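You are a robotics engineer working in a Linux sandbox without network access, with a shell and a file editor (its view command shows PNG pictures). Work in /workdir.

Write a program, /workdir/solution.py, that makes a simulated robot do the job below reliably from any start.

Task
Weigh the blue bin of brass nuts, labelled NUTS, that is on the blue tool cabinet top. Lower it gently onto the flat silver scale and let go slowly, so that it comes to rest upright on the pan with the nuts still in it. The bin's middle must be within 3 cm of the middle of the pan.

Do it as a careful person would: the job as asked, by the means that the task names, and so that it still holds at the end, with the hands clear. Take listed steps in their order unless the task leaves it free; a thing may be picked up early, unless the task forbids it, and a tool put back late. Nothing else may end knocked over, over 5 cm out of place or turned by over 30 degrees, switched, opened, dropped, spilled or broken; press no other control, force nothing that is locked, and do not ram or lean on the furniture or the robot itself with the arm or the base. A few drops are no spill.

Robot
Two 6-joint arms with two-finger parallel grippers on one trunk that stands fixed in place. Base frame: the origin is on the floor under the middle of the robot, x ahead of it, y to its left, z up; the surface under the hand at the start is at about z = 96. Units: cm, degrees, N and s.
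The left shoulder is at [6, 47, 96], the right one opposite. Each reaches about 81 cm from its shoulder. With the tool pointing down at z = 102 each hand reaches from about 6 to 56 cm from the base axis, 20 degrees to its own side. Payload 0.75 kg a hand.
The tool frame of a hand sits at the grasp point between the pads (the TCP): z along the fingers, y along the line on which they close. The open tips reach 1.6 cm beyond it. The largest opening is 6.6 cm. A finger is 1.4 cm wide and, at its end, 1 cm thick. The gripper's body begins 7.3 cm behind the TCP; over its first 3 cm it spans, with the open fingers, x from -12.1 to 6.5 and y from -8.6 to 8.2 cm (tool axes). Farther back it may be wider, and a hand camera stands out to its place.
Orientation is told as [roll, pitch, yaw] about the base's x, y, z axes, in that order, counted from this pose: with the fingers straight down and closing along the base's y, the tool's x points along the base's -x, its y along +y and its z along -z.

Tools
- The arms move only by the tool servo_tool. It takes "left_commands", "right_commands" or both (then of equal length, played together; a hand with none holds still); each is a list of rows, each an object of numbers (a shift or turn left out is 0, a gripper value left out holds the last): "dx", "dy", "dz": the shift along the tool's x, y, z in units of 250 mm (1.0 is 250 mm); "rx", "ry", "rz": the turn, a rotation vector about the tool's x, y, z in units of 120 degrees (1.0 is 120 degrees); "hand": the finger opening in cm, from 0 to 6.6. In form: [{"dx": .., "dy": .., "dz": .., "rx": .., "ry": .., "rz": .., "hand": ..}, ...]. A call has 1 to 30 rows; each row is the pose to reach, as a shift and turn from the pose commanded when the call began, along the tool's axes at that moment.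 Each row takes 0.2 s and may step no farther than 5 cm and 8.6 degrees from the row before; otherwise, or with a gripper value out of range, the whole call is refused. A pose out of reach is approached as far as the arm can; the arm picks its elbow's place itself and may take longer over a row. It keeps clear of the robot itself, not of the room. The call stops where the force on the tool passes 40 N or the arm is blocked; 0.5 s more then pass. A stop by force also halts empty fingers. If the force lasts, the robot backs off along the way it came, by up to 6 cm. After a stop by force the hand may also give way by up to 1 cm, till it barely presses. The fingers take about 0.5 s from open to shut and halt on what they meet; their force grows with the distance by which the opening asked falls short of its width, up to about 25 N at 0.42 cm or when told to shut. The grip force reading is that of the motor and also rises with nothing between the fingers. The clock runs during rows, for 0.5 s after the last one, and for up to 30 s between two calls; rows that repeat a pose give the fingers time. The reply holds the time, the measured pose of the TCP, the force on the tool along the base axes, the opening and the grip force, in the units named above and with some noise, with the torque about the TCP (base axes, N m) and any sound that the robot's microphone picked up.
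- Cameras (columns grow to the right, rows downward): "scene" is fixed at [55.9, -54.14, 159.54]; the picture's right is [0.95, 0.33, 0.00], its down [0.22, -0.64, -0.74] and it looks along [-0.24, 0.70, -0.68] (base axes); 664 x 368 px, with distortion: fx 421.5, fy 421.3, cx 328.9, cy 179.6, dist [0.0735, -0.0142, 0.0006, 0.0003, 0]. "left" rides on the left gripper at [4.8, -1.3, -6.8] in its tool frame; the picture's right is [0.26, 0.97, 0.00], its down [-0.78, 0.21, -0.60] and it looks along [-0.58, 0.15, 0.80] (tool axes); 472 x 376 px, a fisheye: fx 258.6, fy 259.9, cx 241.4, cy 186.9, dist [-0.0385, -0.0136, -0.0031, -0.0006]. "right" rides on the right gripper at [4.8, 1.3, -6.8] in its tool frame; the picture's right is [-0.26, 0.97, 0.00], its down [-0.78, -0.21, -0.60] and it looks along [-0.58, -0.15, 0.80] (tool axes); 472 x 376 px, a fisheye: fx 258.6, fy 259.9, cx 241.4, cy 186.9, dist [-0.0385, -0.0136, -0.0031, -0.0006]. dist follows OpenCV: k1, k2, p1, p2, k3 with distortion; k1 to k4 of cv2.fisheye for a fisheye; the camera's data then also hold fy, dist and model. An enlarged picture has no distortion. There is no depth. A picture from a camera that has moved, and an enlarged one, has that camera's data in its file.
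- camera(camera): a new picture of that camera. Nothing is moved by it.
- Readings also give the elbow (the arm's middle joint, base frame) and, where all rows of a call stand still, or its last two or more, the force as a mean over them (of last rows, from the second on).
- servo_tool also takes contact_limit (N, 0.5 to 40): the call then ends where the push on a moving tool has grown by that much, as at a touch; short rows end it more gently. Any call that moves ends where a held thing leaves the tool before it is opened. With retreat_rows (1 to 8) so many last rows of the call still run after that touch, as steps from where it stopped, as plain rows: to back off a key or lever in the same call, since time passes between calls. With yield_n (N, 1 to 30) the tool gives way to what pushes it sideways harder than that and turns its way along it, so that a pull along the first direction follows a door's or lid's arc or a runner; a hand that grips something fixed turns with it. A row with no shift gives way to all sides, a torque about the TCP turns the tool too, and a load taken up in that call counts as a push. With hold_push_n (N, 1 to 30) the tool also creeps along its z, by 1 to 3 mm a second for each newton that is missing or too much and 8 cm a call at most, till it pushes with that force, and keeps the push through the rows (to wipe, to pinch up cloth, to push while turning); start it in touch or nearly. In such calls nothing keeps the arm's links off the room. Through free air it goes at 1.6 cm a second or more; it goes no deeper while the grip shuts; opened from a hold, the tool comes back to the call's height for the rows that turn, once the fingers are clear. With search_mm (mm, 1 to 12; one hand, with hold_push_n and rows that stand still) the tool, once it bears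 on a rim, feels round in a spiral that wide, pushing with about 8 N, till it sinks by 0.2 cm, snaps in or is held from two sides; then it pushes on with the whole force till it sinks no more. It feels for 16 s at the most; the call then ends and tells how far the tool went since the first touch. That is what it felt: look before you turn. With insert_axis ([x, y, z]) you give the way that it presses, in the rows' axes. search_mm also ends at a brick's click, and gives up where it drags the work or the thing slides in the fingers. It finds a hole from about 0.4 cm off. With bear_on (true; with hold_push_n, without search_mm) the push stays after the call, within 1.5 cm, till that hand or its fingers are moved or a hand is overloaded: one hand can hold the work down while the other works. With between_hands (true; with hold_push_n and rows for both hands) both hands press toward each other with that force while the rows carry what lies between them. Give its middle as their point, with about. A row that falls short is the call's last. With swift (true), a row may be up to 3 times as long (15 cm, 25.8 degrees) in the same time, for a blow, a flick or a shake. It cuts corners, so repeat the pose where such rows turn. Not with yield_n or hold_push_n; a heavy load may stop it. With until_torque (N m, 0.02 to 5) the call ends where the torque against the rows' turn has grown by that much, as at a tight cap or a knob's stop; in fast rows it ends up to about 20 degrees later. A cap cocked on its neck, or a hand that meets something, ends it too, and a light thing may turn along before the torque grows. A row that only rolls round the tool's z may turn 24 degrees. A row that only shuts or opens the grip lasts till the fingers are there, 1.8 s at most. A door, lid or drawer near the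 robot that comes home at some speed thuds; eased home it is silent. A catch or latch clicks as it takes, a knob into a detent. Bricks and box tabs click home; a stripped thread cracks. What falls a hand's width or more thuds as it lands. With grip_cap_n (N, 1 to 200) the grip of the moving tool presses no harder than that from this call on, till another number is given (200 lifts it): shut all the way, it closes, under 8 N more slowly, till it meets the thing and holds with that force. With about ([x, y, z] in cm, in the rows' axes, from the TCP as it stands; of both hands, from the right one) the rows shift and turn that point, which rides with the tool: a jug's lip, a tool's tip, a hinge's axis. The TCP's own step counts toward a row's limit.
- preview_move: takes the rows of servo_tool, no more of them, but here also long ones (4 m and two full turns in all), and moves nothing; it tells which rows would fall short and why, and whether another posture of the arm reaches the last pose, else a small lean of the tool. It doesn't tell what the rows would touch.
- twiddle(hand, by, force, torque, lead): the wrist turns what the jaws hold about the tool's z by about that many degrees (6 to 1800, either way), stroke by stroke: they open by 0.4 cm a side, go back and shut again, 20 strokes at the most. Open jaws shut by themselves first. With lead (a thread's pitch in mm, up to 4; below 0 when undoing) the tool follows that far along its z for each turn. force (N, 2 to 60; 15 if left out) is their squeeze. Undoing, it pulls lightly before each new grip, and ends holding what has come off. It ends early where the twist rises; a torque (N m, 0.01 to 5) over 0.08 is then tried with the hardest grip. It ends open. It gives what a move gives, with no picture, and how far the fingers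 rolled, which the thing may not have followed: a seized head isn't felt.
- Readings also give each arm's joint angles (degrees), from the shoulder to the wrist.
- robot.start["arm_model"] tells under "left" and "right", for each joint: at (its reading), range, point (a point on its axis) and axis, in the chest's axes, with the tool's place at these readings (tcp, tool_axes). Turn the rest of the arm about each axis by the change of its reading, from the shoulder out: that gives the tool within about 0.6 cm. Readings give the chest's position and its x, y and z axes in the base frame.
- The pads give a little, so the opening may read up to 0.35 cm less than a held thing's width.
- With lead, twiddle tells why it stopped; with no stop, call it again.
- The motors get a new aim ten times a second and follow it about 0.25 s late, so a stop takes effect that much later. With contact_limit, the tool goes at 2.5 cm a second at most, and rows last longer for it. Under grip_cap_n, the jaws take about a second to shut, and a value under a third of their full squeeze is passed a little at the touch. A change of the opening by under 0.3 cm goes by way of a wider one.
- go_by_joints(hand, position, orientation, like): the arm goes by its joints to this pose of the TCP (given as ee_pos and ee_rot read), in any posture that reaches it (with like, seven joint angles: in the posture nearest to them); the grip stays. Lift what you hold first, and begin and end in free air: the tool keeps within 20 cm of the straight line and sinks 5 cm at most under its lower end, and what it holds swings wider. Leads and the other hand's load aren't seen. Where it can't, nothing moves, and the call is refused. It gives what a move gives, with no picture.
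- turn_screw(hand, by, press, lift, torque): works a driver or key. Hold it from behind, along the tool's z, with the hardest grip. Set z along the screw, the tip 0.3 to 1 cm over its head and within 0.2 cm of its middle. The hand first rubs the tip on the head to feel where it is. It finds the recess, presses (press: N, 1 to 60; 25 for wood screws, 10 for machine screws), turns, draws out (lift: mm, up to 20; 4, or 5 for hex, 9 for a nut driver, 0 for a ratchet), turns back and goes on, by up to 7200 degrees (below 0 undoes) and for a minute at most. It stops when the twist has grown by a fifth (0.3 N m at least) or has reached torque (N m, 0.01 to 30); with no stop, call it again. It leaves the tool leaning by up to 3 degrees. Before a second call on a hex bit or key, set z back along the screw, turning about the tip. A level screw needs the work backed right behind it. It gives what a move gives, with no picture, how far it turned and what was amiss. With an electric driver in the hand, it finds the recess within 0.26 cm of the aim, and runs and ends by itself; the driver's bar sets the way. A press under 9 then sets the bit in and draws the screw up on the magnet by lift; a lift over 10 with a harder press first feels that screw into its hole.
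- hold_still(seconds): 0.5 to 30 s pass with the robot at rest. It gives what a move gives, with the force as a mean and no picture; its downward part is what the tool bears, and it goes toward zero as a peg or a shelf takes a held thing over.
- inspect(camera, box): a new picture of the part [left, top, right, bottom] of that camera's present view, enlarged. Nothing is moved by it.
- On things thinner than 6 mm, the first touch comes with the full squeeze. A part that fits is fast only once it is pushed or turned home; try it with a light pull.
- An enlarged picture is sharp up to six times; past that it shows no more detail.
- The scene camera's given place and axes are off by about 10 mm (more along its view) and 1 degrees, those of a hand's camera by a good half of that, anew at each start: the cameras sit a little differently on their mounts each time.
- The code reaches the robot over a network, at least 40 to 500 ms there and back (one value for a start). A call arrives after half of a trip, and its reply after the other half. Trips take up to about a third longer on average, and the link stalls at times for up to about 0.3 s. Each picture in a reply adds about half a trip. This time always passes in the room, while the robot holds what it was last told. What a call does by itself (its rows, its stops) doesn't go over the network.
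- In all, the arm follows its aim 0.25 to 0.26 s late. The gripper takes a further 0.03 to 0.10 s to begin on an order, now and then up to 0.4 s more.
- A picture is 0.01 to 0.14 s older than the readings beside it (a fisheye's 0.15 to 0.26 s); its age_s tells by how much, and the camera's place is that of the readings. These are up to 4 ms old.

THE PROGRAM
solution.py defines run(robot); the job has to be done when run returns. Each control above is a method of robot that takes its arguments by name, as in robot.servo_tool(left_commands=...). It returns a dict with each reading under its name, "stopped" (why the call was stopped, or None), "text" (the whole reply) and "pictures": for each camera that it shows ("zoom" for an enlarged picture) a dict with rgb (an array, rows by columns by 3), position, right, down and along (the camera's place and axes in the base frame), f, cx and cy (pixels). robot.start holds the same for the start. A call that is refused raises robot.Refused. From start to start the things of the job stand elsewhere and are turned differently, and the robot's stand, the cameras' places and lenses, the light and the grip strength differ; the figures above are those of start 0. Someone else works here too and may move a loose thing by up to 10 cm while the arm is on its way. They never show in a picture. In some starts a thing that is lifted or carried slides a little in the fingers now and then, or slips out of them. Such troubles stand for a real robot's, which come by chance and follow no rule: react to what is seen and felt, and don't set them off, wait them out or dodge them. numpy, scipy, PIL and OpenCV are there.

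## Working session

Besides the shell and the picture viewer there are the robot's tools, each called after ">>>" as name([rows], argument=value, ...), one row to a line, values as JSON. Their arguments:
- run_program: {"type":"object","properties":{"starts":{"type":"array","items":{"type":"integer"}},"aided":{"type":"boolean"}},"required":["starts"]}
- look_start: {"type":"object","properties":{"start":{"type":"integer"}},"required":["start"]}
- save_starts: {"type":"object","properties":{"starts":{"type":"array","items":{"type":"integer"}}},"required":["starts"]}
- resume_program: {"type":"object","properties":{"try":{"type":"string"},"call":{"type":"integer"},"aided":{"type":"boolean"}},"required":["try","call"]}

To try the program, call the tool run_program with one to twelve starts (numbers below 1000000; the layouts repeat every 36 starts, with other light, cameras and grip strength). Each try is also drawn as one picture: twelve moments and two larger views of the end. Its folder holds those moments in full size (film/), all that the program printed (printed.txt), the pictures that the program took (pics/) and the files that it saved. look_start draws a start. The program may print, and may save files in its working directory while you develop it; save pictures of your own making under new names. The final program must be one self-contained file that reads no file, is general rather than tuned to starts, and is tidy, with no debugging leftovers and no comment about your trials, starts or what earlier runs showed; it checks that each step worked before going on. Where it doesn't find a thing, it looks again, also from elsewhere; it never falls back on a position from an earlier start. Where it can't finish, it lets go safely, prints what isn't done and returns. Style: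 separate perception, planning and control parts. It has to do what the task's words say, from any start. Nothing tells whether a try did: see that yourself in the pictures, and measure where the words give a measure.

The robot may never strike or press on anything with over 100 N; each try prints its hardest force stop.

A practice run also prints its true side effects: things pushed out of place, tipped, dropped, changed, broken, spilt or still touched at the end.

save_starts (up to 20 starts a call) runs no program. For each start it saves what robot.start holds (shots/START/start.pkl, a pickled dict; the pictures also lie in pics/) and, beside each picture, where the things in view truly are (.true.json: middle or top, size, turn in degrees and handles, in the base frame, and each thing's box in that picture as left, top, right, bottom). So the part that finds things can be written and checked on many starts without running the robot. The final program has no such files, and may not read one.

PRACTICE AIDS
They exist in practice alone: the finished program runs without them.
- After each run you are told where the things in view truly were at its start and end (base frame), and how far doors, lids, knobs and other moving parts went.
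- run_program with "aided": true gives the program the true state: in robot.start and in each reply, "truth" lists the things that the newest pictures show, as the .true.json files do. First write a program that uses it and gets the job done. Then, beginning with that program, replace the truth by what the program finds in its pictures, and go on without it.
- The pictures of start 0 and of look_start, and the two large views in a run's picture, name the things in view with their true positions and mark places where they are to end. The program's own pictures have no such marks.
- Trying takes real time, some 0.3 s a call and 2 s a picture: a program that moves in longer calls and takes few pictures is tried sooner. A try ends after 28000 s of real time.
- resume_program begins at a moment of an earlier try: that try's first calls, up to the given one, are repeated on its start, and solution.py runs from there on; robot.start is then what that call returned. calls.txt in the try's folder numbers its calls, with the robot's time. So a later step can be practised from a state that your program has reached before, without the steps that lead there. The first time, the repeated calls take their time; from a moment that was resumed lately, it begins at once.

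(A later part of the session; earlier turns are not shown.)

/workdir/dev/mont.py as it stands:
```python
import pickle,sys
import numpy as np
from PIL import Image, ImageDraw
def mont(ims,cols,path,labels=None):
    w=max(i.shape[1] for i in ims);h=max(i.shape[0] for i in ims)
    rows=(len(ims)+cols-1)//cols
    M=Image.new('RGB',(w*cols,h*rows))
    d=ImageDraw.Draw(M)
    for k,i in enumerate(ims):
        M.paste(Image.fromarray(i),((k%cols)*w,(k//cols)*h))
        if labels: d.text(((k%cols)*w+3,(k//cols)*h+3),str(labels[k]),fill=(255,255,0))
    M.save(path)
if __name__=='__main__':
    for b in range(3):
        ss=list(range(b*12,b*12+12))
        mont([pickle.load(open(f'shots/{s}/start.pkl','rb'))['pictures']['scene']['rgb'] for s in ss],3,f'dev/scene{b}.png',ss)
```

View /workdir/dev/scene0.png

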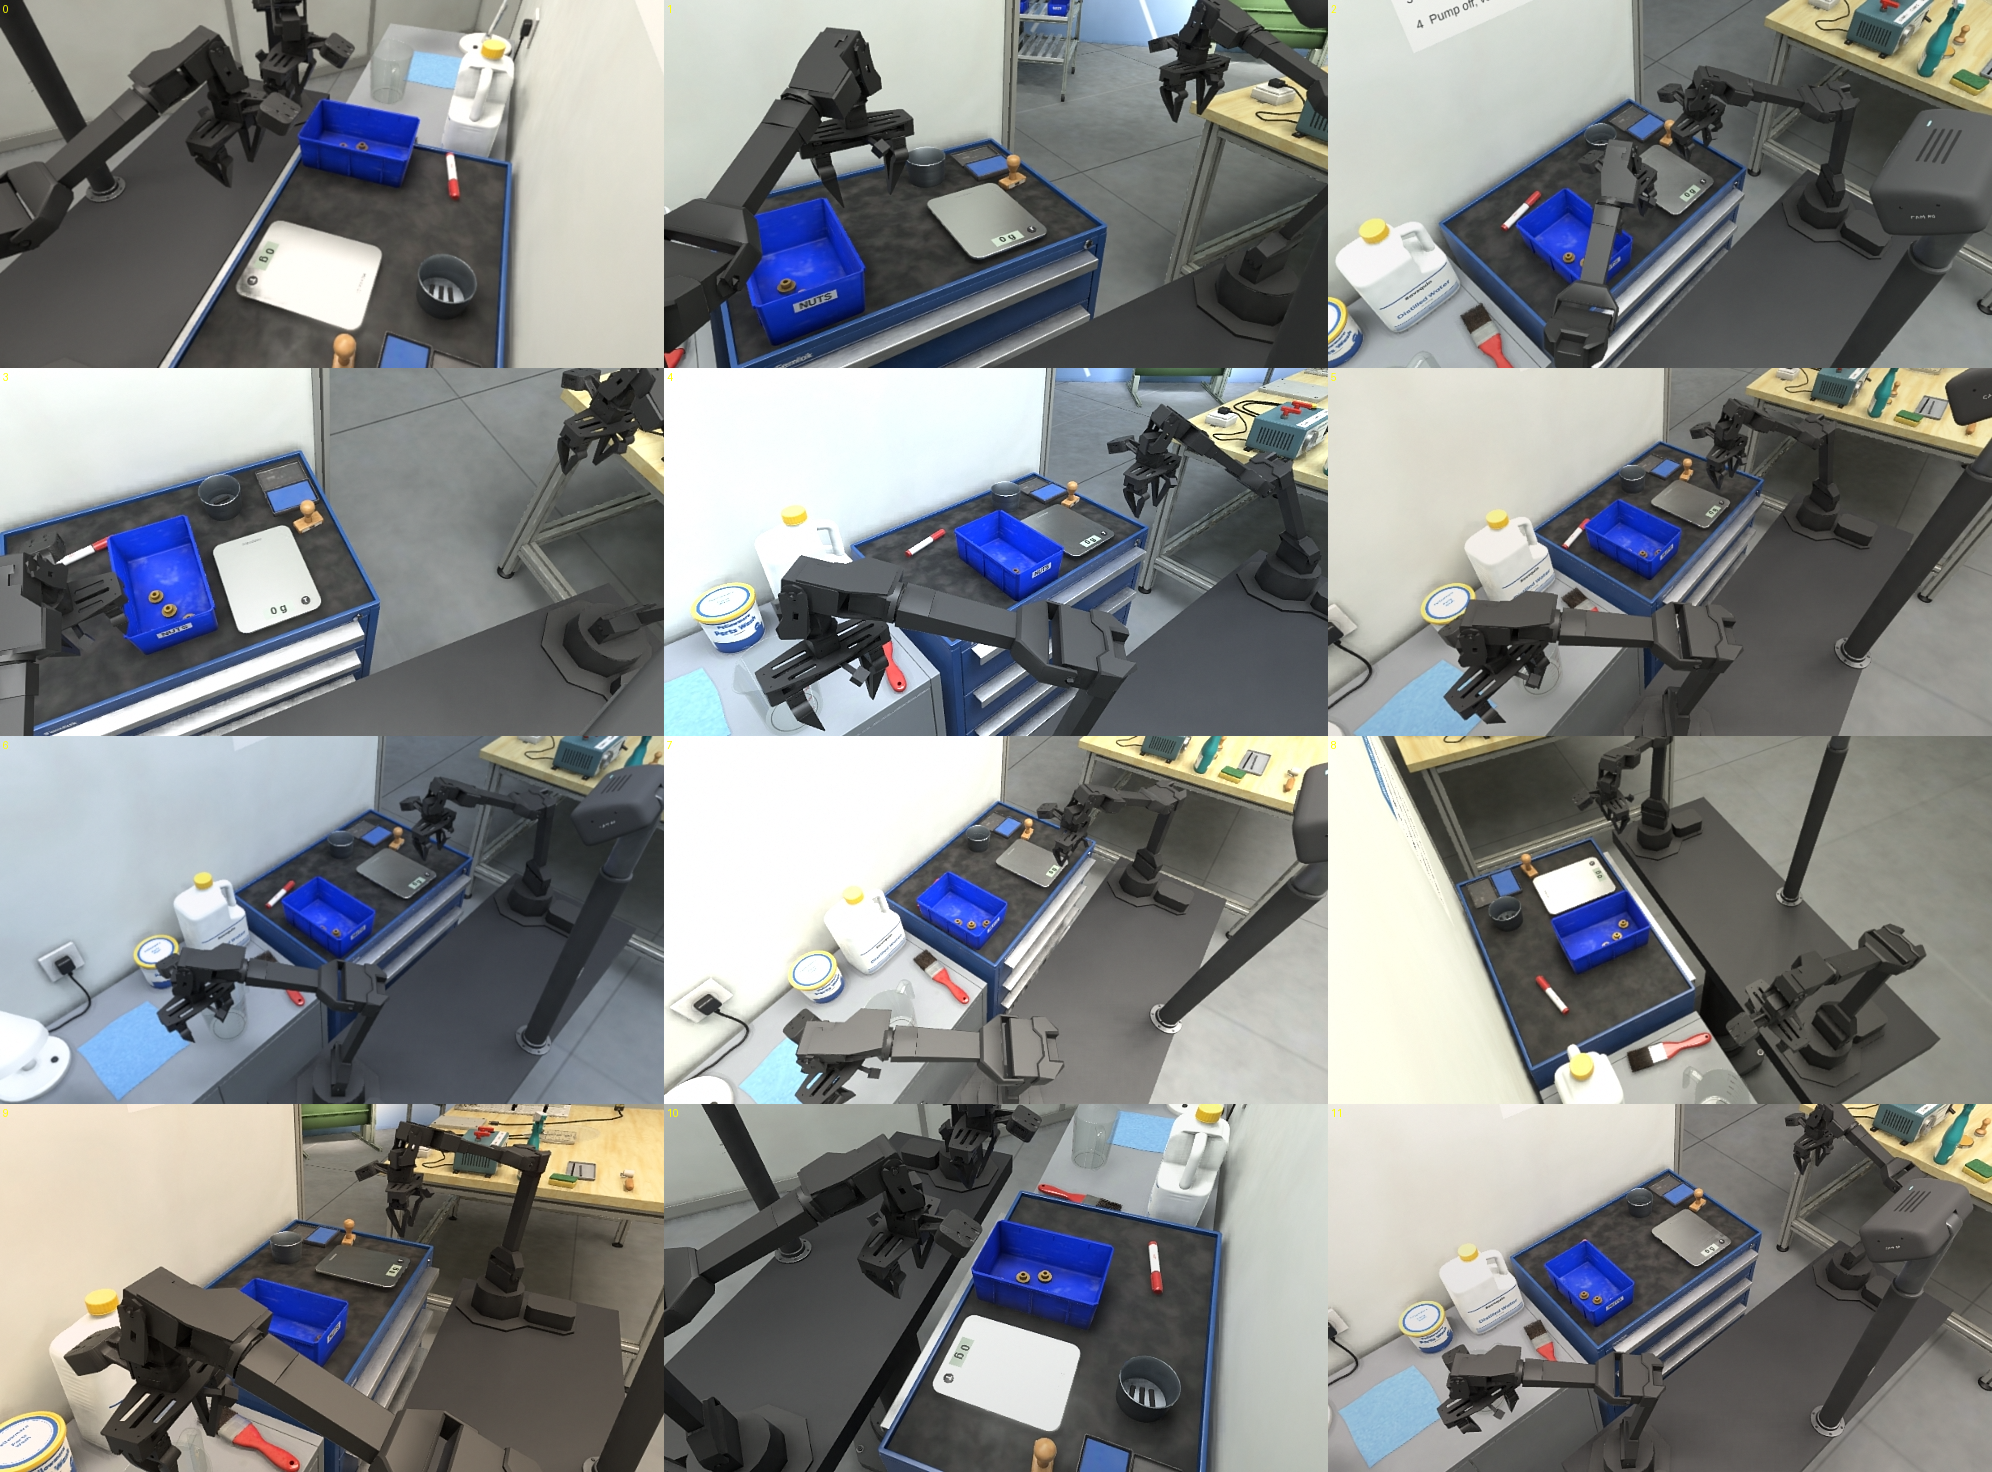

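View /workdir/dev/scene1.png

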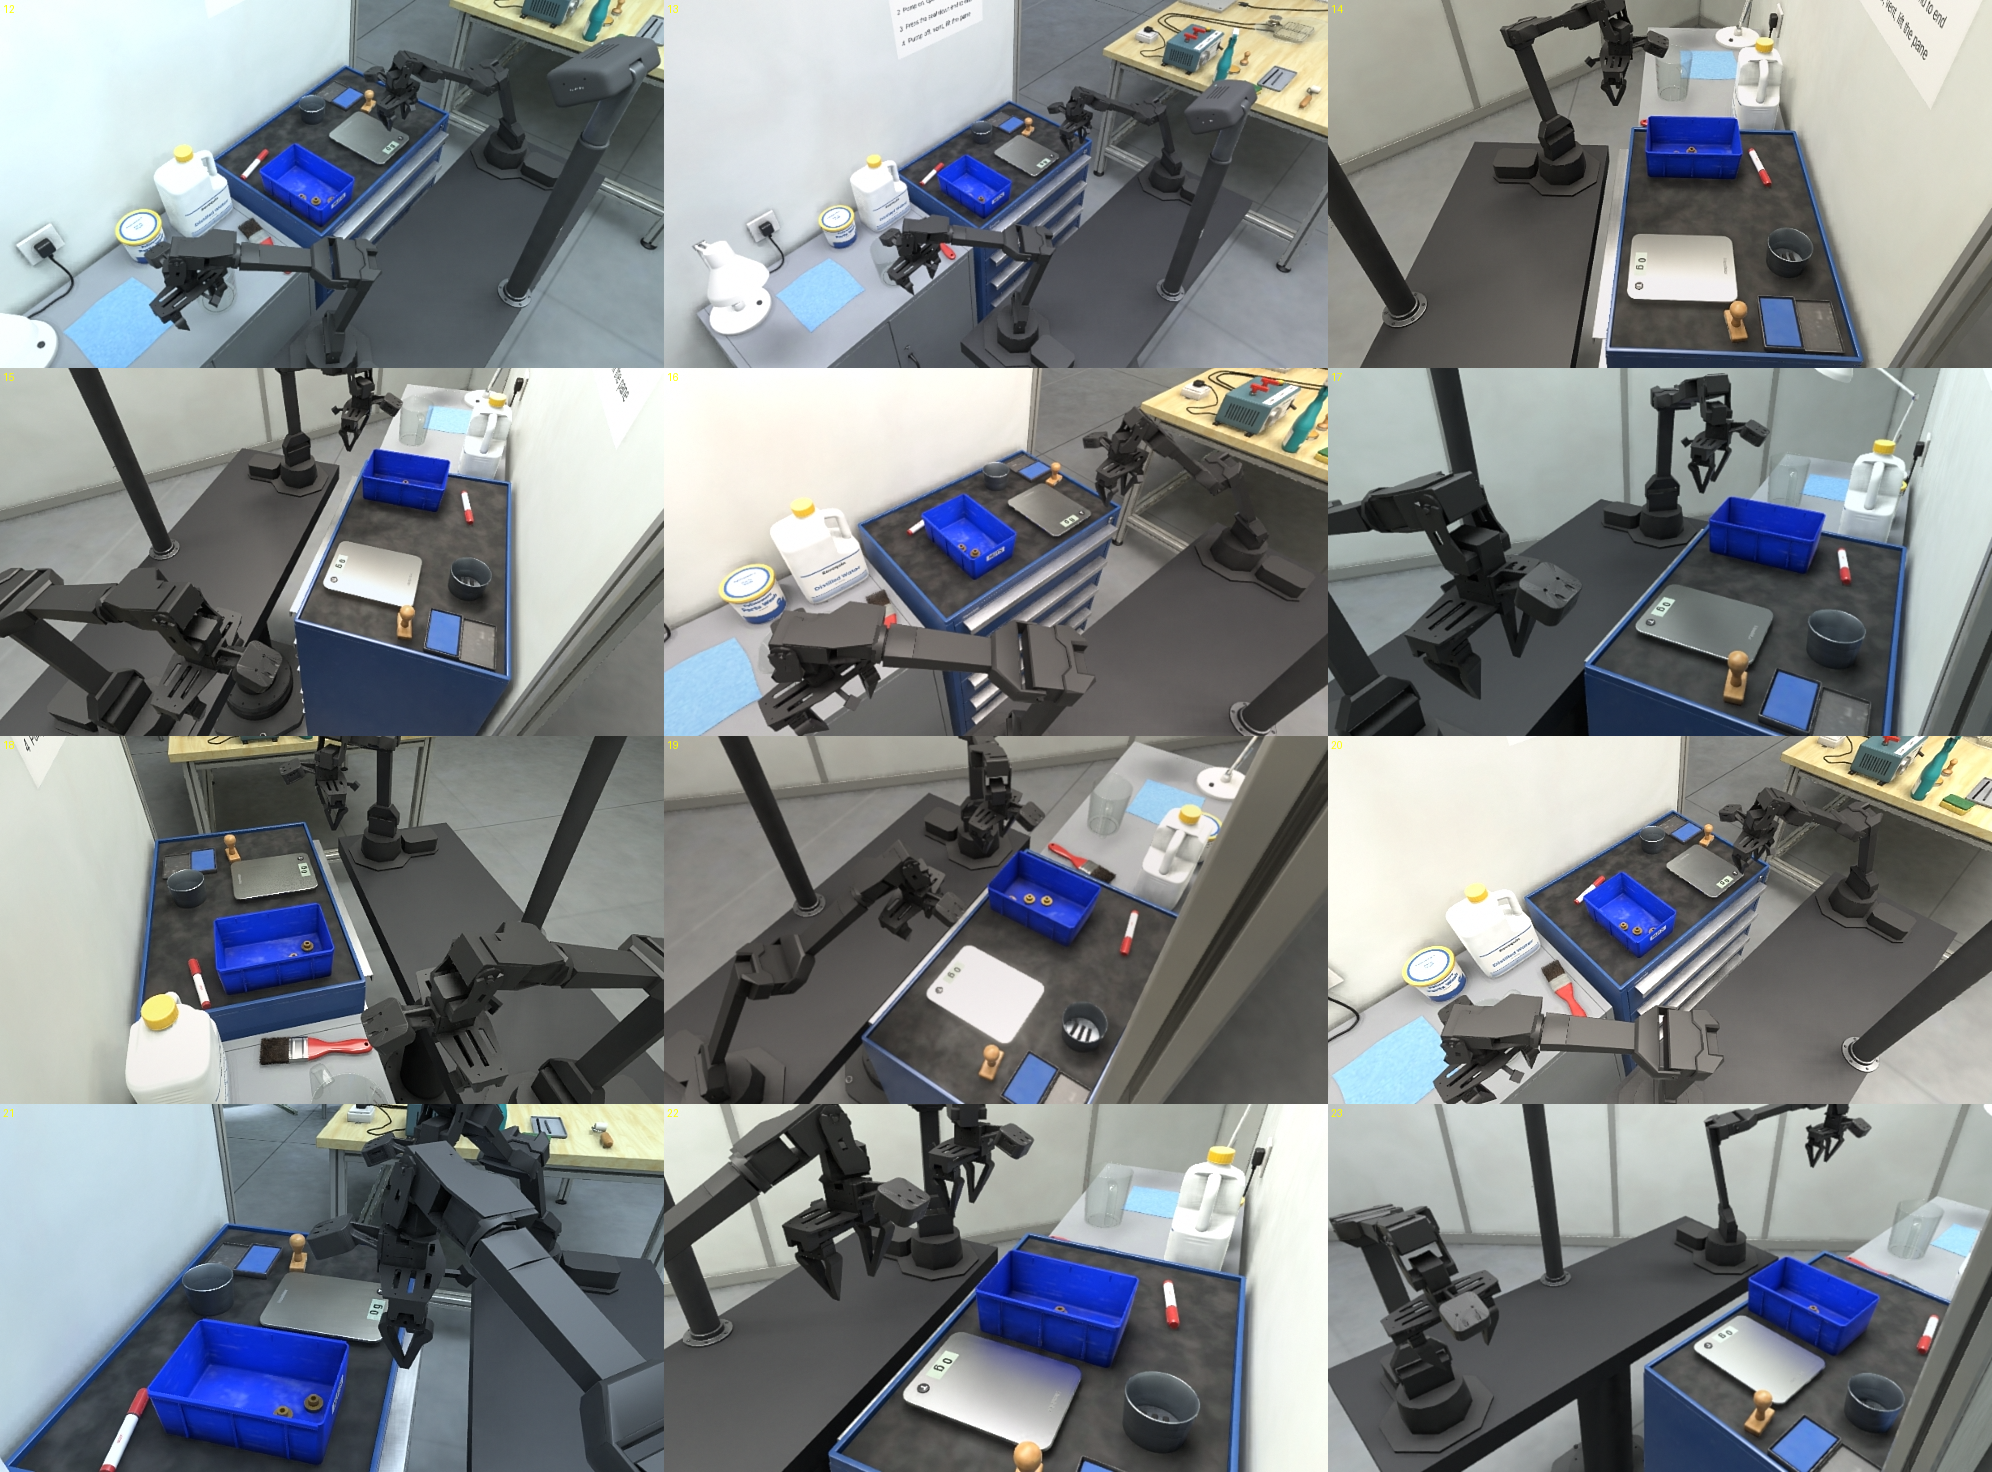

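View /workdir/dev/scene2.png

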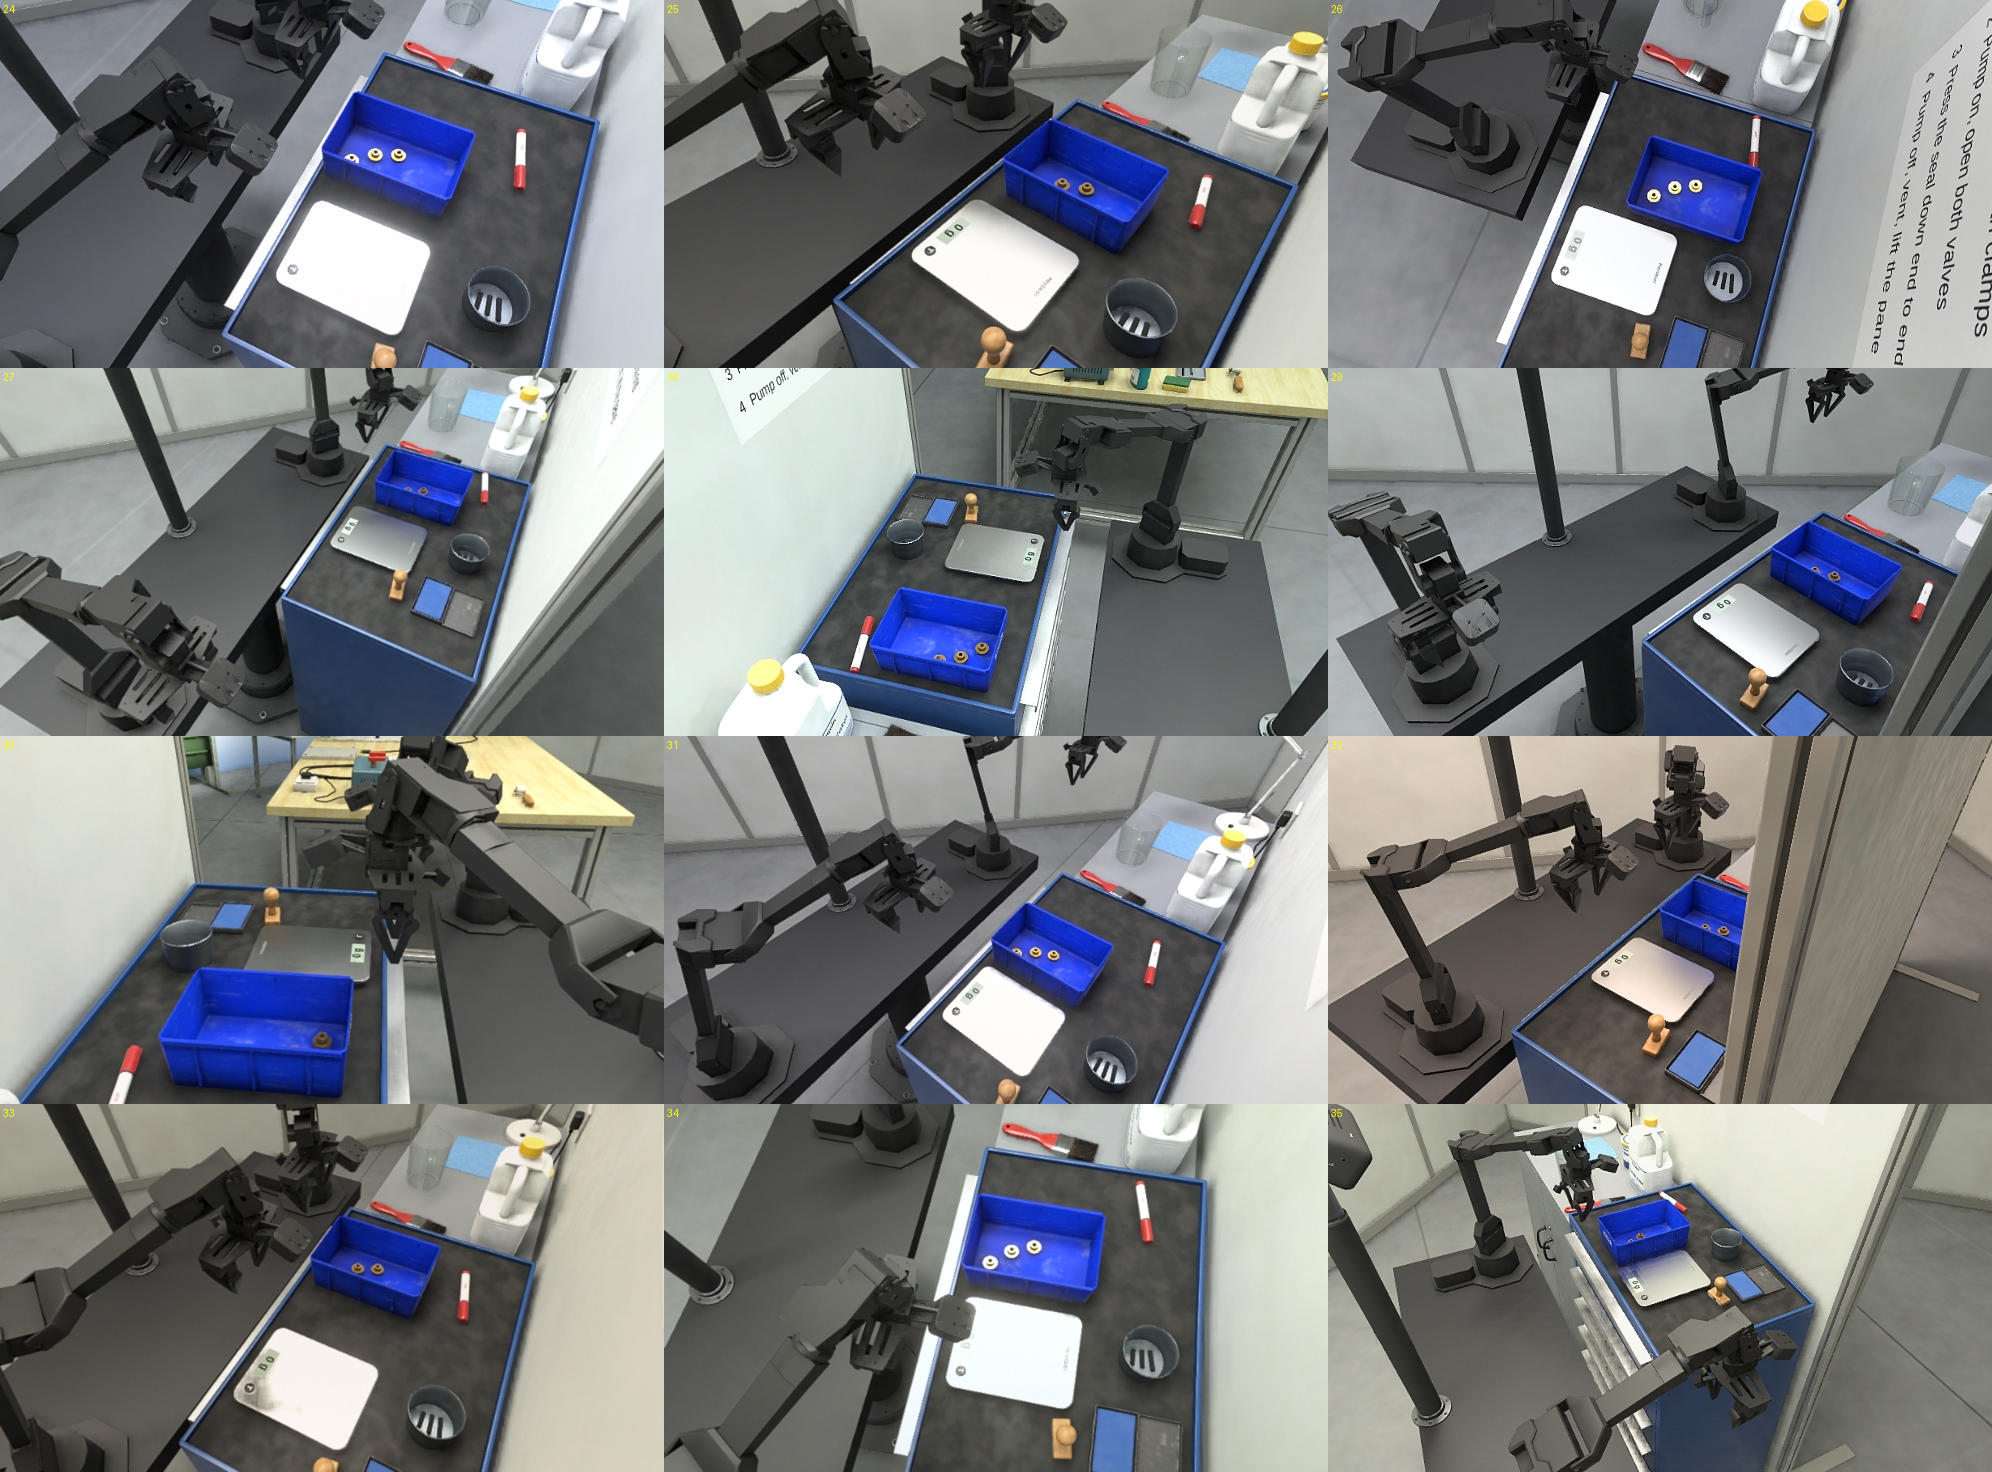

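```bash
cd /workdir; cat > solution.py <<'E'
import numpy as np, pickle
def run(robot):
    T=robot.start['truth']
    print(type(T), T if not isinstance(T,dict) else T.keys())
    things=T if isinstance(T,list) else T.get('things',T.get('scene'))
    seen=set()
    for t in things:
        if t['name'] in('blue parts bin','kitchen scale','rubber stamp','kitchen scale tare button') and 'box' in t and t['name'] not in seen:
            seen.add(t['name'])
            b=t['box']; m=12 if 'button' not in t['name'] else 40
            r=robot.inspect(camera='scene',box=[max(b[0]-m,0),max(b[1]-m,0),min(b[2]+m,663),min(b[3]+m,367)])
            p=r['pictures']['zoom']
            print(t['name'],{k:(v.shape if k=='rgb' else v) for k,v in p.items()})
            print(r['text'], r.keys())
    r=robot.hold_still(seconds=1)
    print(r['text'])
    r=robot.preview_move(left_commands=[dict(dx=-1.5,dy=-1.0)])
    print(r)
E
```

```text
(no output)
```

>>> run_program(starts=[22], aided=true)

```text
start 22: the program ran to its end; ended at 2 s after 2 calls; force stops 0; side effects: none; picture: runs/003_start22/film.png
truly, at the start (base frame, cm): blue parts bin middle [47.9, 16.8, 100.4], turned -90.0 degrees; kitchen scale pan top [46.8, -1.7, 97.8], turned -90.0 degrees; kitchen scale tare button middle [36.4, -7.2, 97.9], slid to -0.0 (shut 0.0, open 0.2); brass thumb nut middle [43.9, 17.7, 97.2], turned -85.0 degrees; kitchen scale middle [45.0, -1.7, 96.9], turned -90.0 degrees; brass thumb nut middle [48.0, 19.5, 97.2], turned -96.0 degrees; rubber stamp middle [55.0, -14.7, 99.9], turned -80.0 degrees; top blue tool cabinet drawer middle [43.1, 13.0, 84.1], slid to 0.0 (shut 0.0, open 37.5); marker pen middle [65.0, 31.3, 96.9], turned -78.0 degrees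; ink pad middle [67.0, -13.7, 96.8], turned -90.0 degrees; scrap tin middle [67.0, 1.3, 99.0], turned -90.0 degrees; seal offcut middle [67.0, 1.3, 96.7], turned -84.0 degrees
truly, at the end (base frame, cm): blue parts bin middle [47.9, 16.8, 100.4], turned -90.0 degrees; kitchen scale pan top [46.8, -1.7, 97.8], turned -90.0 degrees; kitchen scale tare button middle [36.4, -7.2, 97.9], slid to -0.0 (shut 0.0, open 0.2); brass thumb nut middle [43.9, 17.7, 97.2], turned -85.0 degrees; kitchen scale middle [45.0, -1.7, 96.9], turned -90.0 degrees; brass thumb nut middle [48.0, 19.5, 97.2], turned -96.0 degrees; rubber stamp middle [55.0, -14.7, 99.9], turned -80.0 degrees; top blue tool cabinet drawer middle [43.1, 13.0, 84.1], slid to 0.0 (shut 0.0, open 37.5); marker pen middle [65.0, 31.3, 96.9], turned -78.0 degrees; ink pad middle [67.0, -13.7, 96.8], turned -90.0 degrees; scrap tin middle [67.0, 1.3, 99.0], turned -90.0 degrees; seal offcut middle [67.0, 1.3, 96.7], turned -84.0 degrees
truly, parts that move: kitchen scale tare button slides from 0 (shut) to 2 (open) mm: -0 at the start, -0 to -0 on the way, -0 at the end; top blue tool cabinet drawer slides from 0 (shut) to 375 (open) mm: 0 at the start, 0 to 0 on the way, 0 at the end
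ght_ee_rot: [-0.7, 0.4, 0.1]
right_force: [-7.0, -13.7, -12.7]
right_mean force: [-7.14, -12.69, -12.18]
right_ft_torque: [0.44, -0.11, 0.06]
right_width: 6.59
right_finger_force: 0.1
right_joint angles: [60.6, 26.0, 0.0, 35.6, 0.1, 119.2, 60.5]
right_elbow: [15.22, -30.63, 120.32]
chest position: [-0.01, -0.0, 96.02]
chest axes: [[1.0, 0.0, 0.0], [0.0, 1.0, 0.0], [0.0, 0.0, 1.0]]
{'stopped': None, 'text': 'left hand would fall short: row 1 (row 1: joint 5 at its end (1 is at the shoulder); short by 34.7 cm and 0.0 degrees; no clear posture reaches the last pose from here)', 'left hand would fall short': 'row 1 (row 1: joint 5 at its end (1 is at the shoulder); short by 34.7 cm and 0.0 degrees; no clear posture reaches the last pose from here)', 'truth': [{'name': 'blue parts bin', 'centre': [47.9, 16.8, 100.4], 'size': [15.0, 23.5, 8.8], 'yaw': -90.0, 'tilt': 0, 'foot_top_z': [96.0, 104.8]}, {'name': 'kitchen scale pan', 'top': [46.8, -1.7, 97.8], 'size': [14.6, 14.0], 'yaw': -90.0}, {'name': 'kitchen scale tare button', 'centre': [36.4, -7.2, 97.9], 'handles': [[36.4, -7.2, 98.1]], 'moves': 'slides', 'axis': [0.0, 0.0, -1.0], 'now': -0.0, 'shut_open': [0.0, 0.2]}, {'name': 'brass thumb nut', 'centre': [43.9, 17.7, 97.2], 'size': [2.8, 2.8, 1.6], 'yaw': -85.0, 'tilt': 0, 'foot_top_z': [96.4, 98.0]}, {'name': 'kitchen scale', 'centre': [45.0, -1.7, 96.9], 'size': [17.0, 22.0, 1.8], 'yaw': -90.0, 'tilt': 0, 'foot_top_z': [96.0, 97.8]}, {'name': 'brass thumb nut', 'centre': [48.0, 19.5, 97.2], 'size': [2.8, 2.8, 1.6], 'yaw': -96.0, 'tilt': 0, 'foot_top_z': [96.4, 98.0]}, {'name': 'rubber stamp', 'centre': [55.0, -14.7, 99.9], 'size': [6.2, 3.2, 7.8], 'yaw': -80.0, 'tilt': 0, 'foot_top_z': [96.0, 103.8], 'handles': [[55.0, -14.7, 102.1]]}, {'name': 'top blue tool cabinet drawer',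 'centre': [43.1, 13.0, 84.1], 'handles': [[27.8, 13.0, 91.2]], 'moves': 'slides', 'axis': [-1.0, 0.0, 0.0], 'now': 0.0, 'shut_open': [0.0, 37.5]}, {'name': 'marker pen', 'centre': [65.0, 31.3, 96.9], 'size': [13.5, 2.0, 1.8], 'yaw': -78.0, 'tilt': 0, 'foot_top_z': [96.0, 97.8]}, {'name': 'ink pad', 'centre': [67.0, -13.7, 96.8], 'size': [11.0, 14.4, 1.6], 'yaw': -90.0, 'tilt': 0, 'foot_top_z': [96.0, 97.6]}, {'name': 'scrap tin', 'centre': [67.0, 1.3, 99.0], 'size': [9.0, 8.8, 6.0], 'yaw': -90.0, 'tilt': 0, 'foot_top_z': [96.0, 102.0]}, {'name': 'seal offcut', 'centre': [67.0, 1.3, 96.7], 'size': [3.4, 0.8, 0.7], 'yaw': -84.0, 'tilt': 0, 'foot_top_z': [96.4, 97.1]}], 'pictures': {}}
```

```bash
cd /workdir; ls -R runs/003_start22; cat runs/003_start22/calls.txt; cut -c1-400 runs/003_start22/printed.txt | head -60
```

```text
runs/003_start22:
calls.txt
film
film.png
pics
printed.txt
solution.py

runs/003_start22/film:
00_0s.png
01_0s.png
02_0s.png
03_0s.png
04_0s.png
05_0s.png
06_2s.png
07_2s.png
08_2s.png
09_2s.png
10_2s.png
11_2s.png

runs/003_start22/pics:
000_left.json
000_left.png
000_right.json
000_right.png
000_scene.json
000_scene.png
1 1.6 s hold_still
2 1.7 s preview_move
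<class 'list'> [{'name': 'blue parts bin', 'centre': [47.9, 16.8, 100.4], 'size': [15.0, 23.5, 8.8], 'yaw': -90.0, 'tilt': 0, 'foot_top_z': [96.0, 104.8]}, {'name': 'kitchen scale pan', 'top': [46.8, -1.7, 97.8], 'size': [14.6, 14.0], 'yaw': -90.0}, {'name': 'kitchen scale tare button', 'centre': [36.4, -7.2, 97.9], 'handles': [[36.4, -7.2, 98.1]], 'moves': 'slides', 'axis': [0.0, 0.0, -1.0], 'now
time: 1.6
left_ee_pos: [29.4, 19.71, 114.8]
left_ee_rot: [0.4, 0.3, -0.1]
left_force: [-2.5, 2.3, -3.1]
left_mean force: [-0.87, 1.63, -1.47]
left_ft_torque: [-0.05, -0.12, 0.03]
left_width: 6.6
left_finger_force: 0.1
left_joint angles: [49.4, 3.1, 0.0, 69.2, 0.0, 108.3, 49.3]
left_elbow: [10.7, 41.19, 125.75]
right_ee_pos: [27.87, -8.15, 114.67]
right_ee_rot: [-0.7, 0.4, 0.1]
right_force: [-7.0, -13.7, -12.7]
right_mean force: [-7.14, -12.69, -12.18]
right_ft_torque: [0.44, -0.11, 0.06]
right_width: 6.59
right_finger_force: 0.1
right_joint angles: [60.6, 26.0, 0.0, 35.6, 0.1, 119.2, 60.5]
right_elbow: [15.22, -30.63, 120.32]
chest position: [-0.01, -0.0, 96.02]
chest axes: [[1.0, 0.0, 0.0], [0.0, 1.0, 0.0], [0.0, 0.0, 1.0]]
{'stopped': None, 'text': 'left hand would fall short: row 1 (row 1: joint 5 at its end (1 is at the shoulder); short by 34.7 cm and 0.0 degrees; no clear posture reaches the last pose from here)', 'left hand would fall short': 'row 1 (row 1: joint 5 at its end (1 is at the shoulder); short by 34.7 cm and 0.0 degrees; no clear posture reaches the last pose from here)', 'truth': [{'name': 'blue par
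```

```bash
cd /workdir; cat > dev/base.py <<'E'
import pickle
import cv2
import numpy as np
from scipy.spatial.transform import Rotation as Rot
DOWN = np.diag([-1.0, 1.0, -1.0])
def unit(v): return np.asarray(v,float)/np.linalg.norm(v)
def rot_of(rpy): return Rot.from_euler('xyz', rpy, degrees=True).as_matrix() @ DOWN
def rpy_of(R): return Rot.from_matrix(R @ DOWN).as_euler('xyz', degrees=True)
def turn(axis, deg): return Rot.from_rotvec(unit(axis)*np.radians(deg)).as_matrix()
def project(pic, P):
    R=np.array([pic['right'],pic['down'],pic['along']])
    q=(np.atleast_2d(P)-pic['position'])@R.T
    d=pic.get('dist'); m=pic.get('model')
    if m=='fisheye':
        r=np.hypot(q[:,0],q[:,1])+1e-9; t=np.arctan2(r,q[:,2]); t2=t*t
        s=t*(1+t2*(d[0]+t2*(d[1]+t2*(d[2]+t2*d[3]))))/r
        x,y=q[:,0]*s,q[:,1]*s
    else:
        x,y=q[:,0]/q[:,2],q[:,1]/q[:,2]
        if d is not None:
            r2=x*x+y*y; k=1+r2*(d[0]+r2*(d[1]+r2*d[4]))
            x,y=x*k+2*d[2]*x*y+d[3]*(r2+2*x*x), y*k+d[2]*(r2+2*y*y)+2*d[3]*x*y
    return np.stack([pic['f']*x+pic['cx'],pic.get('fy',pic['f'])*y+pic['cy']],1)
def thing(r,name):
    for t in r['truth']:
        if t['name']==name: return t
def zoom(robot,c,half,cam='scene',pic=None):
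    pic=pic or robot.start['pictures'][cam]
    P=np.array(c)+np.array([[i,j,k] for i in(-1,1) for j in(-1,1) for k in(-1,1)])*np.array(half)
    uv=project(pic,P); h,w=pic['rgb'].shape[:2]
    b=[int(max(uv[:,0].min(),0)),int(max(uv[:,1].min(),0)),int(min(uv[:,0].max(),w)),int(min(uv[:,1].max(),h))]
    r=robot.inspect(camera=cam,box=b)
    return r,b
class Arm:
    def __init__(s,robot,side):
        s.robot,s.side=robot,side; s.r=robot.start; s.p,s.R=s.pose()
    def pose(s,r=None):
        r=r or s.r
        return np.array(r[s.side+'_ee_pos']),rot_of(r[s.side+'_ee_rot'])
    def move(s,p,R=None,hand=None,step=2.5,deg=6,hold=1,**kw):
        R=s.R if R is None else R; p=np.array(p,float)
        rv=Rot.from_matrix(s.R.T@R).as_rotvec()
        n=max(1,int(np.ceil(max(np.linalg.norm(p-s.p)/step,np.degrees(np.linalg.norm(rv))/deg))))
        way=[(s.p+(p-s.p)*k/n,s.R@Rot.from_rotvec(rv*k/n).as_matrix()) for k in range(1,n+1)]+[(p,R)]*hold
        for i in range(0,len(way),30):
            rows=[]
            for q,Q in way[i:i+30]:
                d=s.R.T@(q-s.p)/25; w=Rot.from_matrix(s.R.T@Q).as_rotvec(degrees=True)/120
                row=dict(zip(('dx','dy','dz','rx','ry','rz'),map(float,[*d,*w])))
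                if hand is not None: row['hand']=hand
                rows.append(row)
            s.r=s.robot.servo_tool(**{s.side+'_commands':rows},**kw)
            s.p,s.R=q,Q
            if s.r['stopped']: print('STOP',s.r['stopped']); break
        return s.r
    def show(s,tag):
        r=s.r;k=s.side
        print(tag,'t',r['time'],'cmd',s.p.round(2),rpy_of(s.R).round(1),'meas',r[k+'_ee_pos'],r[k+'_ee_rot'],'F',r.get(k+'_mean force',r[k+'_force']),'T',r[k+'_ft_torque'],'w',r[k+'_width'],r[k+'_finger_force'],'q',r[k+'_joint angles'])
        b=thing(r,'blue parts bin') if 'truth' in r else None
        if b: print('    bin',b['centre'],b['yaw'],b['tilt'],b['foot_top_z'])
        ex=[l for l in r['text'].split('\n') if not l.startswith(('left','right','chest','time'))]
        if ex: print('    ',ex)
E
cat dev/base.py > solution.py; cat >> solution.py <<'E'
def run(robot):
    s=robot.start
    b=thing(s,'blue parts bin')['centre']; p=thing(s,'kitchen scale pan')['top']
    for c,h in [(b,(12,8,5)),(np.array(p)+[-1.8,0,-1],(12,9,1)),(np.array(p)+[-10.4,-5.5,0],(2,2,1)),(np.array(p)+[8.2,-13,2],(3,4,4)),(np.array(b)+[-11,-7,0],(2,2,5))]:
        r,box=zoom(robot,c,h)
        print(box,{k:(v.shape if k=='rgb' else v) for k,v in r['pictures']['zoom'].items()},r['text'],list(r))
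E
```

```text
(no output)
```

>>> run_program(starts=[22], aided=true)

```text
start 22: the program ran to its end; ended at 1 s after 5 calls; force stops 0; side effects: none; picture: runs/004_start22/film.png
truly, at the start (base frame, cm): blue parts bin middle [47.9, 16.8, 100.4], turned -90.0 degrees; kitchen scale pan top [46.8, -1.7, 97.8], turned -90.0 degrees; kitchen scale tare button middle [36.4, -7.2, 97.9], slid to -0.0 (shut 0.0, open 0.2); brass thumb nut middle [43.9, 17.7, 97.2], turned -85.0 degrees; kitchen scale middle [45.0, -1.7, 96.9], turned -90.0 degrees; brass thumb nut middle [48.0, 19.5, 97.2], turned -96.0 degrees; rubber stamp middle [55.0, -14.7, 99.9], turned -80.0 degrees; top blue tool cabinet drawer middle [43.1, 13.0, 84.1], slid to 0.0 (shut 0.0, open 37.5); marker pen middle [65.0, 31.3, 96.9], turned -78.0 degrees; ink pad middle [67.0, -13.7, 96.8], turned -90.0 degrees; scrap tin middle [67.0, 1.3, 99.0], turned -90.0 degrees; seal offcut middle [67.0, 1.3, 96.7], turned -84.0 degrees
truly, at the end (base frame, cm): blue parts bin middle [47.9, 16.8, 100.4], turned -90.0 degrees; kitchen scale pan top [46.8, -1.7, 97.8], turned -90.0 degrees; kitchen scale tare button middle [36.4, -7.2, 97.9], slid to -0.0 (shut 0.0, open 0.2); brass thumb nut middle [43.9, 17.7, 97.2], turned -85.0 degrees; kitchen scale middle [45.0, -1.7, 96.9], turned -90.0 degrees; brass thumb nut middle [48.0, 19.5, 97.2], turned -96.0 degrees; rubber stamp middle [55.0, -14.7, 99.9], turned -80.0 degrees; top blue tool cabinet drawer middle [43.1, 13.0, 84.1], slid to 0.0 (shut 0.0, open 37.5); marker pen middle [65.0, 31.3, 96.9], turned -78.0 degrees; ink pad middle [67.0, -13.7, 96.8], turned -90.0 degrees; scrap tin middle [67.0, 1.3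, 99.0], turned -90.0 degrees; seal offcut middle [67.0, 1.3, 96.7], turned -84.0 degrees
truly, parts that move: kitchen scale tare button slides from 0 (shut) to 2 (open) mm: -0 at the start, -0 to -0 on the way, -0 at the end; top blue tool cabinet drawer slides from 0 (shut) to 375 (open) mm: 0 at the start, 0 to 0 on the way, 0 at the end
[311, 133, 484, 267] {'position': array([ 65.75, -48.74, 146.22]), 'right': array([0.9067, 0.4218, 0.    ]), 'down': array([ 0.2277, -0.4896, -0.8417]), 'along': array([-0.355 ,  0.7632, -0.54  ]), 'f': 1335.5, 'cx': 143.6, 'cy': 128.9, 'age_s': 0.035, 'rgb': (370, 664, 3)} 2.77 times; it has an f, cx and cy of its own ['stopped', 'text', '2.77 times; it has an f, cx and cy of its own', 'truth', 'pictures']
[229, 214, 434, 358] {'position': array([ 65.75, -48.74, 146.22]), 'right': array([0.9067, 0.4218, 0.    ]), 'down': array([ 0.2277, -0.4896, -0.8417]), 'along': array([-0.355 ,  0.7632, -0.54  ]), 'f': 1254.5, 'cx': 325.2, 'cy': -89.1, 'age_s': 0.051, 'rgb': (370, 664, 3)} 2.60 times; it has an f, cx and cy of its own ['stopped', 'text', '2.60 times; it has an f, cx and cy of its own', 'truth', 'pictures']
[243, 258, 284, 296] {'position': array([ 65.75, -48.74, 146.22]), 'right': array([0.9067, 0.4218, 0.    ]), 'down': array([ 0.2277, -0.4896, -0.8417]), 'along': array([-0.355 ,  0.7632, -0.54  ]), 'f': 4728.4, 'cx': 970.4, 'cy': -765.2, 'age_s': 0.025, 'rgb': (370, 664, 3)} 9.80 times; it has an f, cx and cy of its own ['stopped', 'text', '9.80 times; it has an f, cx and cy of its own', 'truth', 'pictures']
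[330, 298, 409, 368] {'position': array([ 65.75, -48.74, 146.22]), 'right': array([0.9067, 0.4218, 0.    ]), 'down': array([ 0.2277, -0.4896, -0.8417]), 'along': array([-0.355 ,  0.7632, -0.54  ]), 'f': 2597.3, 'cx': 114.8, 'cy': -633.4, 'age_s': 0.032, 'rgb': (370, 664, 3)} 5.38 times; it has an f, cx and cy of its own ['stopped', 'text', '5.38 times; it has an f, cx and cy of its own', 'truth', 'pictures']
[302, 165, 336, 233] {'position': array([ 65.75, -48.74, 146.22]), 'right': array([0.9067, 0.4218, 0.    ]), 'down': array([ 0.2277, -0.4896, -0.8417]), 'along': array([-0.355 ,  0.7632, -0.54  ]), 'f': 2628.1, 'cx': 385.8, 'cy': 79.5, 'age_s': 0.038, 'rgb': (370, 664, 3)} 5.45 times; it has an f, cx and cy of its own ['stopped', 'text', '5.45 times; it has an f, cx and cy of its own', 'truth', 'pictures']
```

```bash
cd /workdir; cat > dev/m.py <<'E'
import sys,os
sys.path.insert(0,os.path.dirname(__file__))
import numpy as np
from PIL import Image
from mont import mont
cols=int(sys.argv[1]); fs=sys.argv[2:]
mont([np.array(Image.open(f).convert('RGB')) for f in fs],cols,'/workdir/dev/m.png',[os.path.basename(f) for f in fs])
E
ls runs/004_start22/pics; python3 dev/m.py 2 runs/004_start22/pics/*zoom*.png runs/004_start22/pics/000_left.png
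```

```text
000_left.json
000_left.png
000_right.json
000_right.png
000_scene.json
000_scene.png
001_zoom.json
001_zoom.png
002_zoom.json
002_zoom.png
003_zoom.json
003_zoom.png
004_zoom.json
004_zoom.png
005_zoom.json
005_zoom.png
```

View /workdir/dev/m.png

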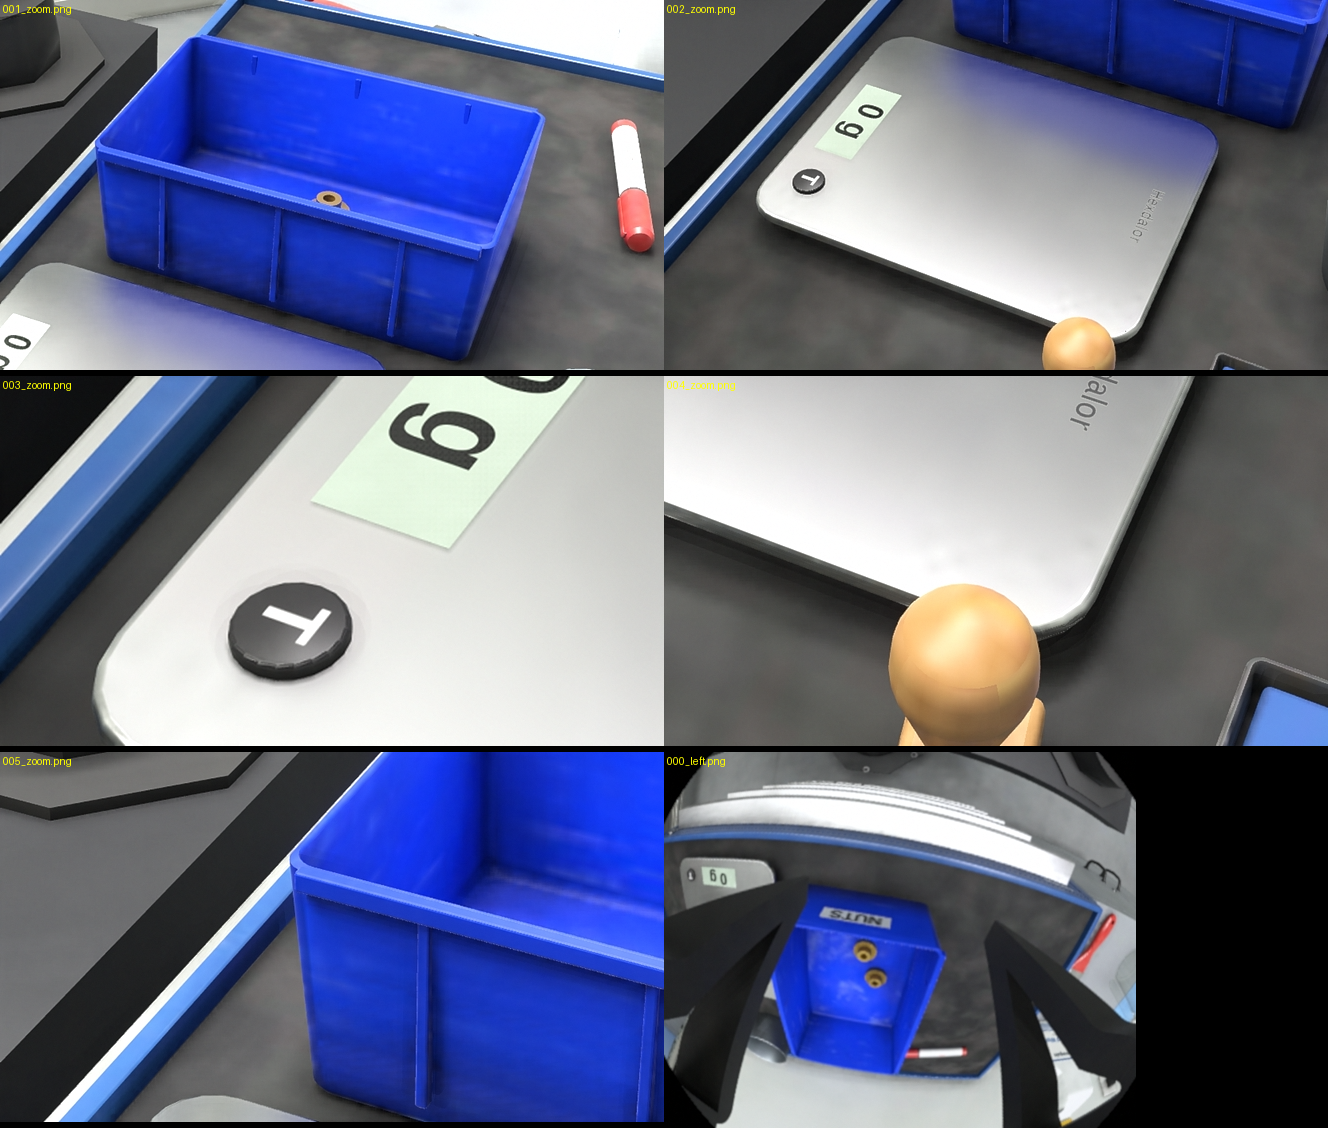

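```bash
cd /workdir; cat dev/base.py > solution.py; cat >> solution.py <<'E'
def run(robot):
    s=robot.start
    b=np.array(thing(s,'blue parts bin')['centre']); p=np.array(thing(s,'kitchen scale pan')['top'])
    a=Arm(robot,'left')
    g=np.array([b[0]-1.2,b[1]+7.1,102.8])
    a.move(g+[0,0,10],DOWN,hand=5); a.show('above')
    robot.camera(camera='left')
    a.move(g,step=1,hold=3); a.show('down')
    robot.camera(camera='left')
    a.move(g,hand=0,hold=5); a.show('shut')
    robot.camera(camera='left')
    for dz in (1,2,3,5):
        a.move(g+[0,0,dz],step=.5,hold=3); a.show('lift')
    robot.camera(camera='left'); zoom(robot,b+[0,0,3],(14,10,9))
    a.r=robot.hold_still(seconds=10); a.show('hold')
    q=g+[p[0]-b[0],p[1]-b[1],0]
    a.move(q+[0,0,5],step=1,hold=3); a.show('carry')
    robot.camera(camera='left'); zoom(robot,p+[0,0,7],(14,10,9))
    for dz in (4,3,2.5,2,1.5,1):
        a.move(q+[0,0,dz],step=.25,hold=3); a.show('lower')
    for w in (0.3,0.7,1.2,2,3,4):
        a.move(a.p,hand=w,hold=2); a.show('open')
    a.move(q+[0,0,12],step=1,hold=3); a.show('up')
    robot.camera(camera='left'); zoom(robot,p+[0,0,4],(14,10,6))
E
```

```text
(no output)
```

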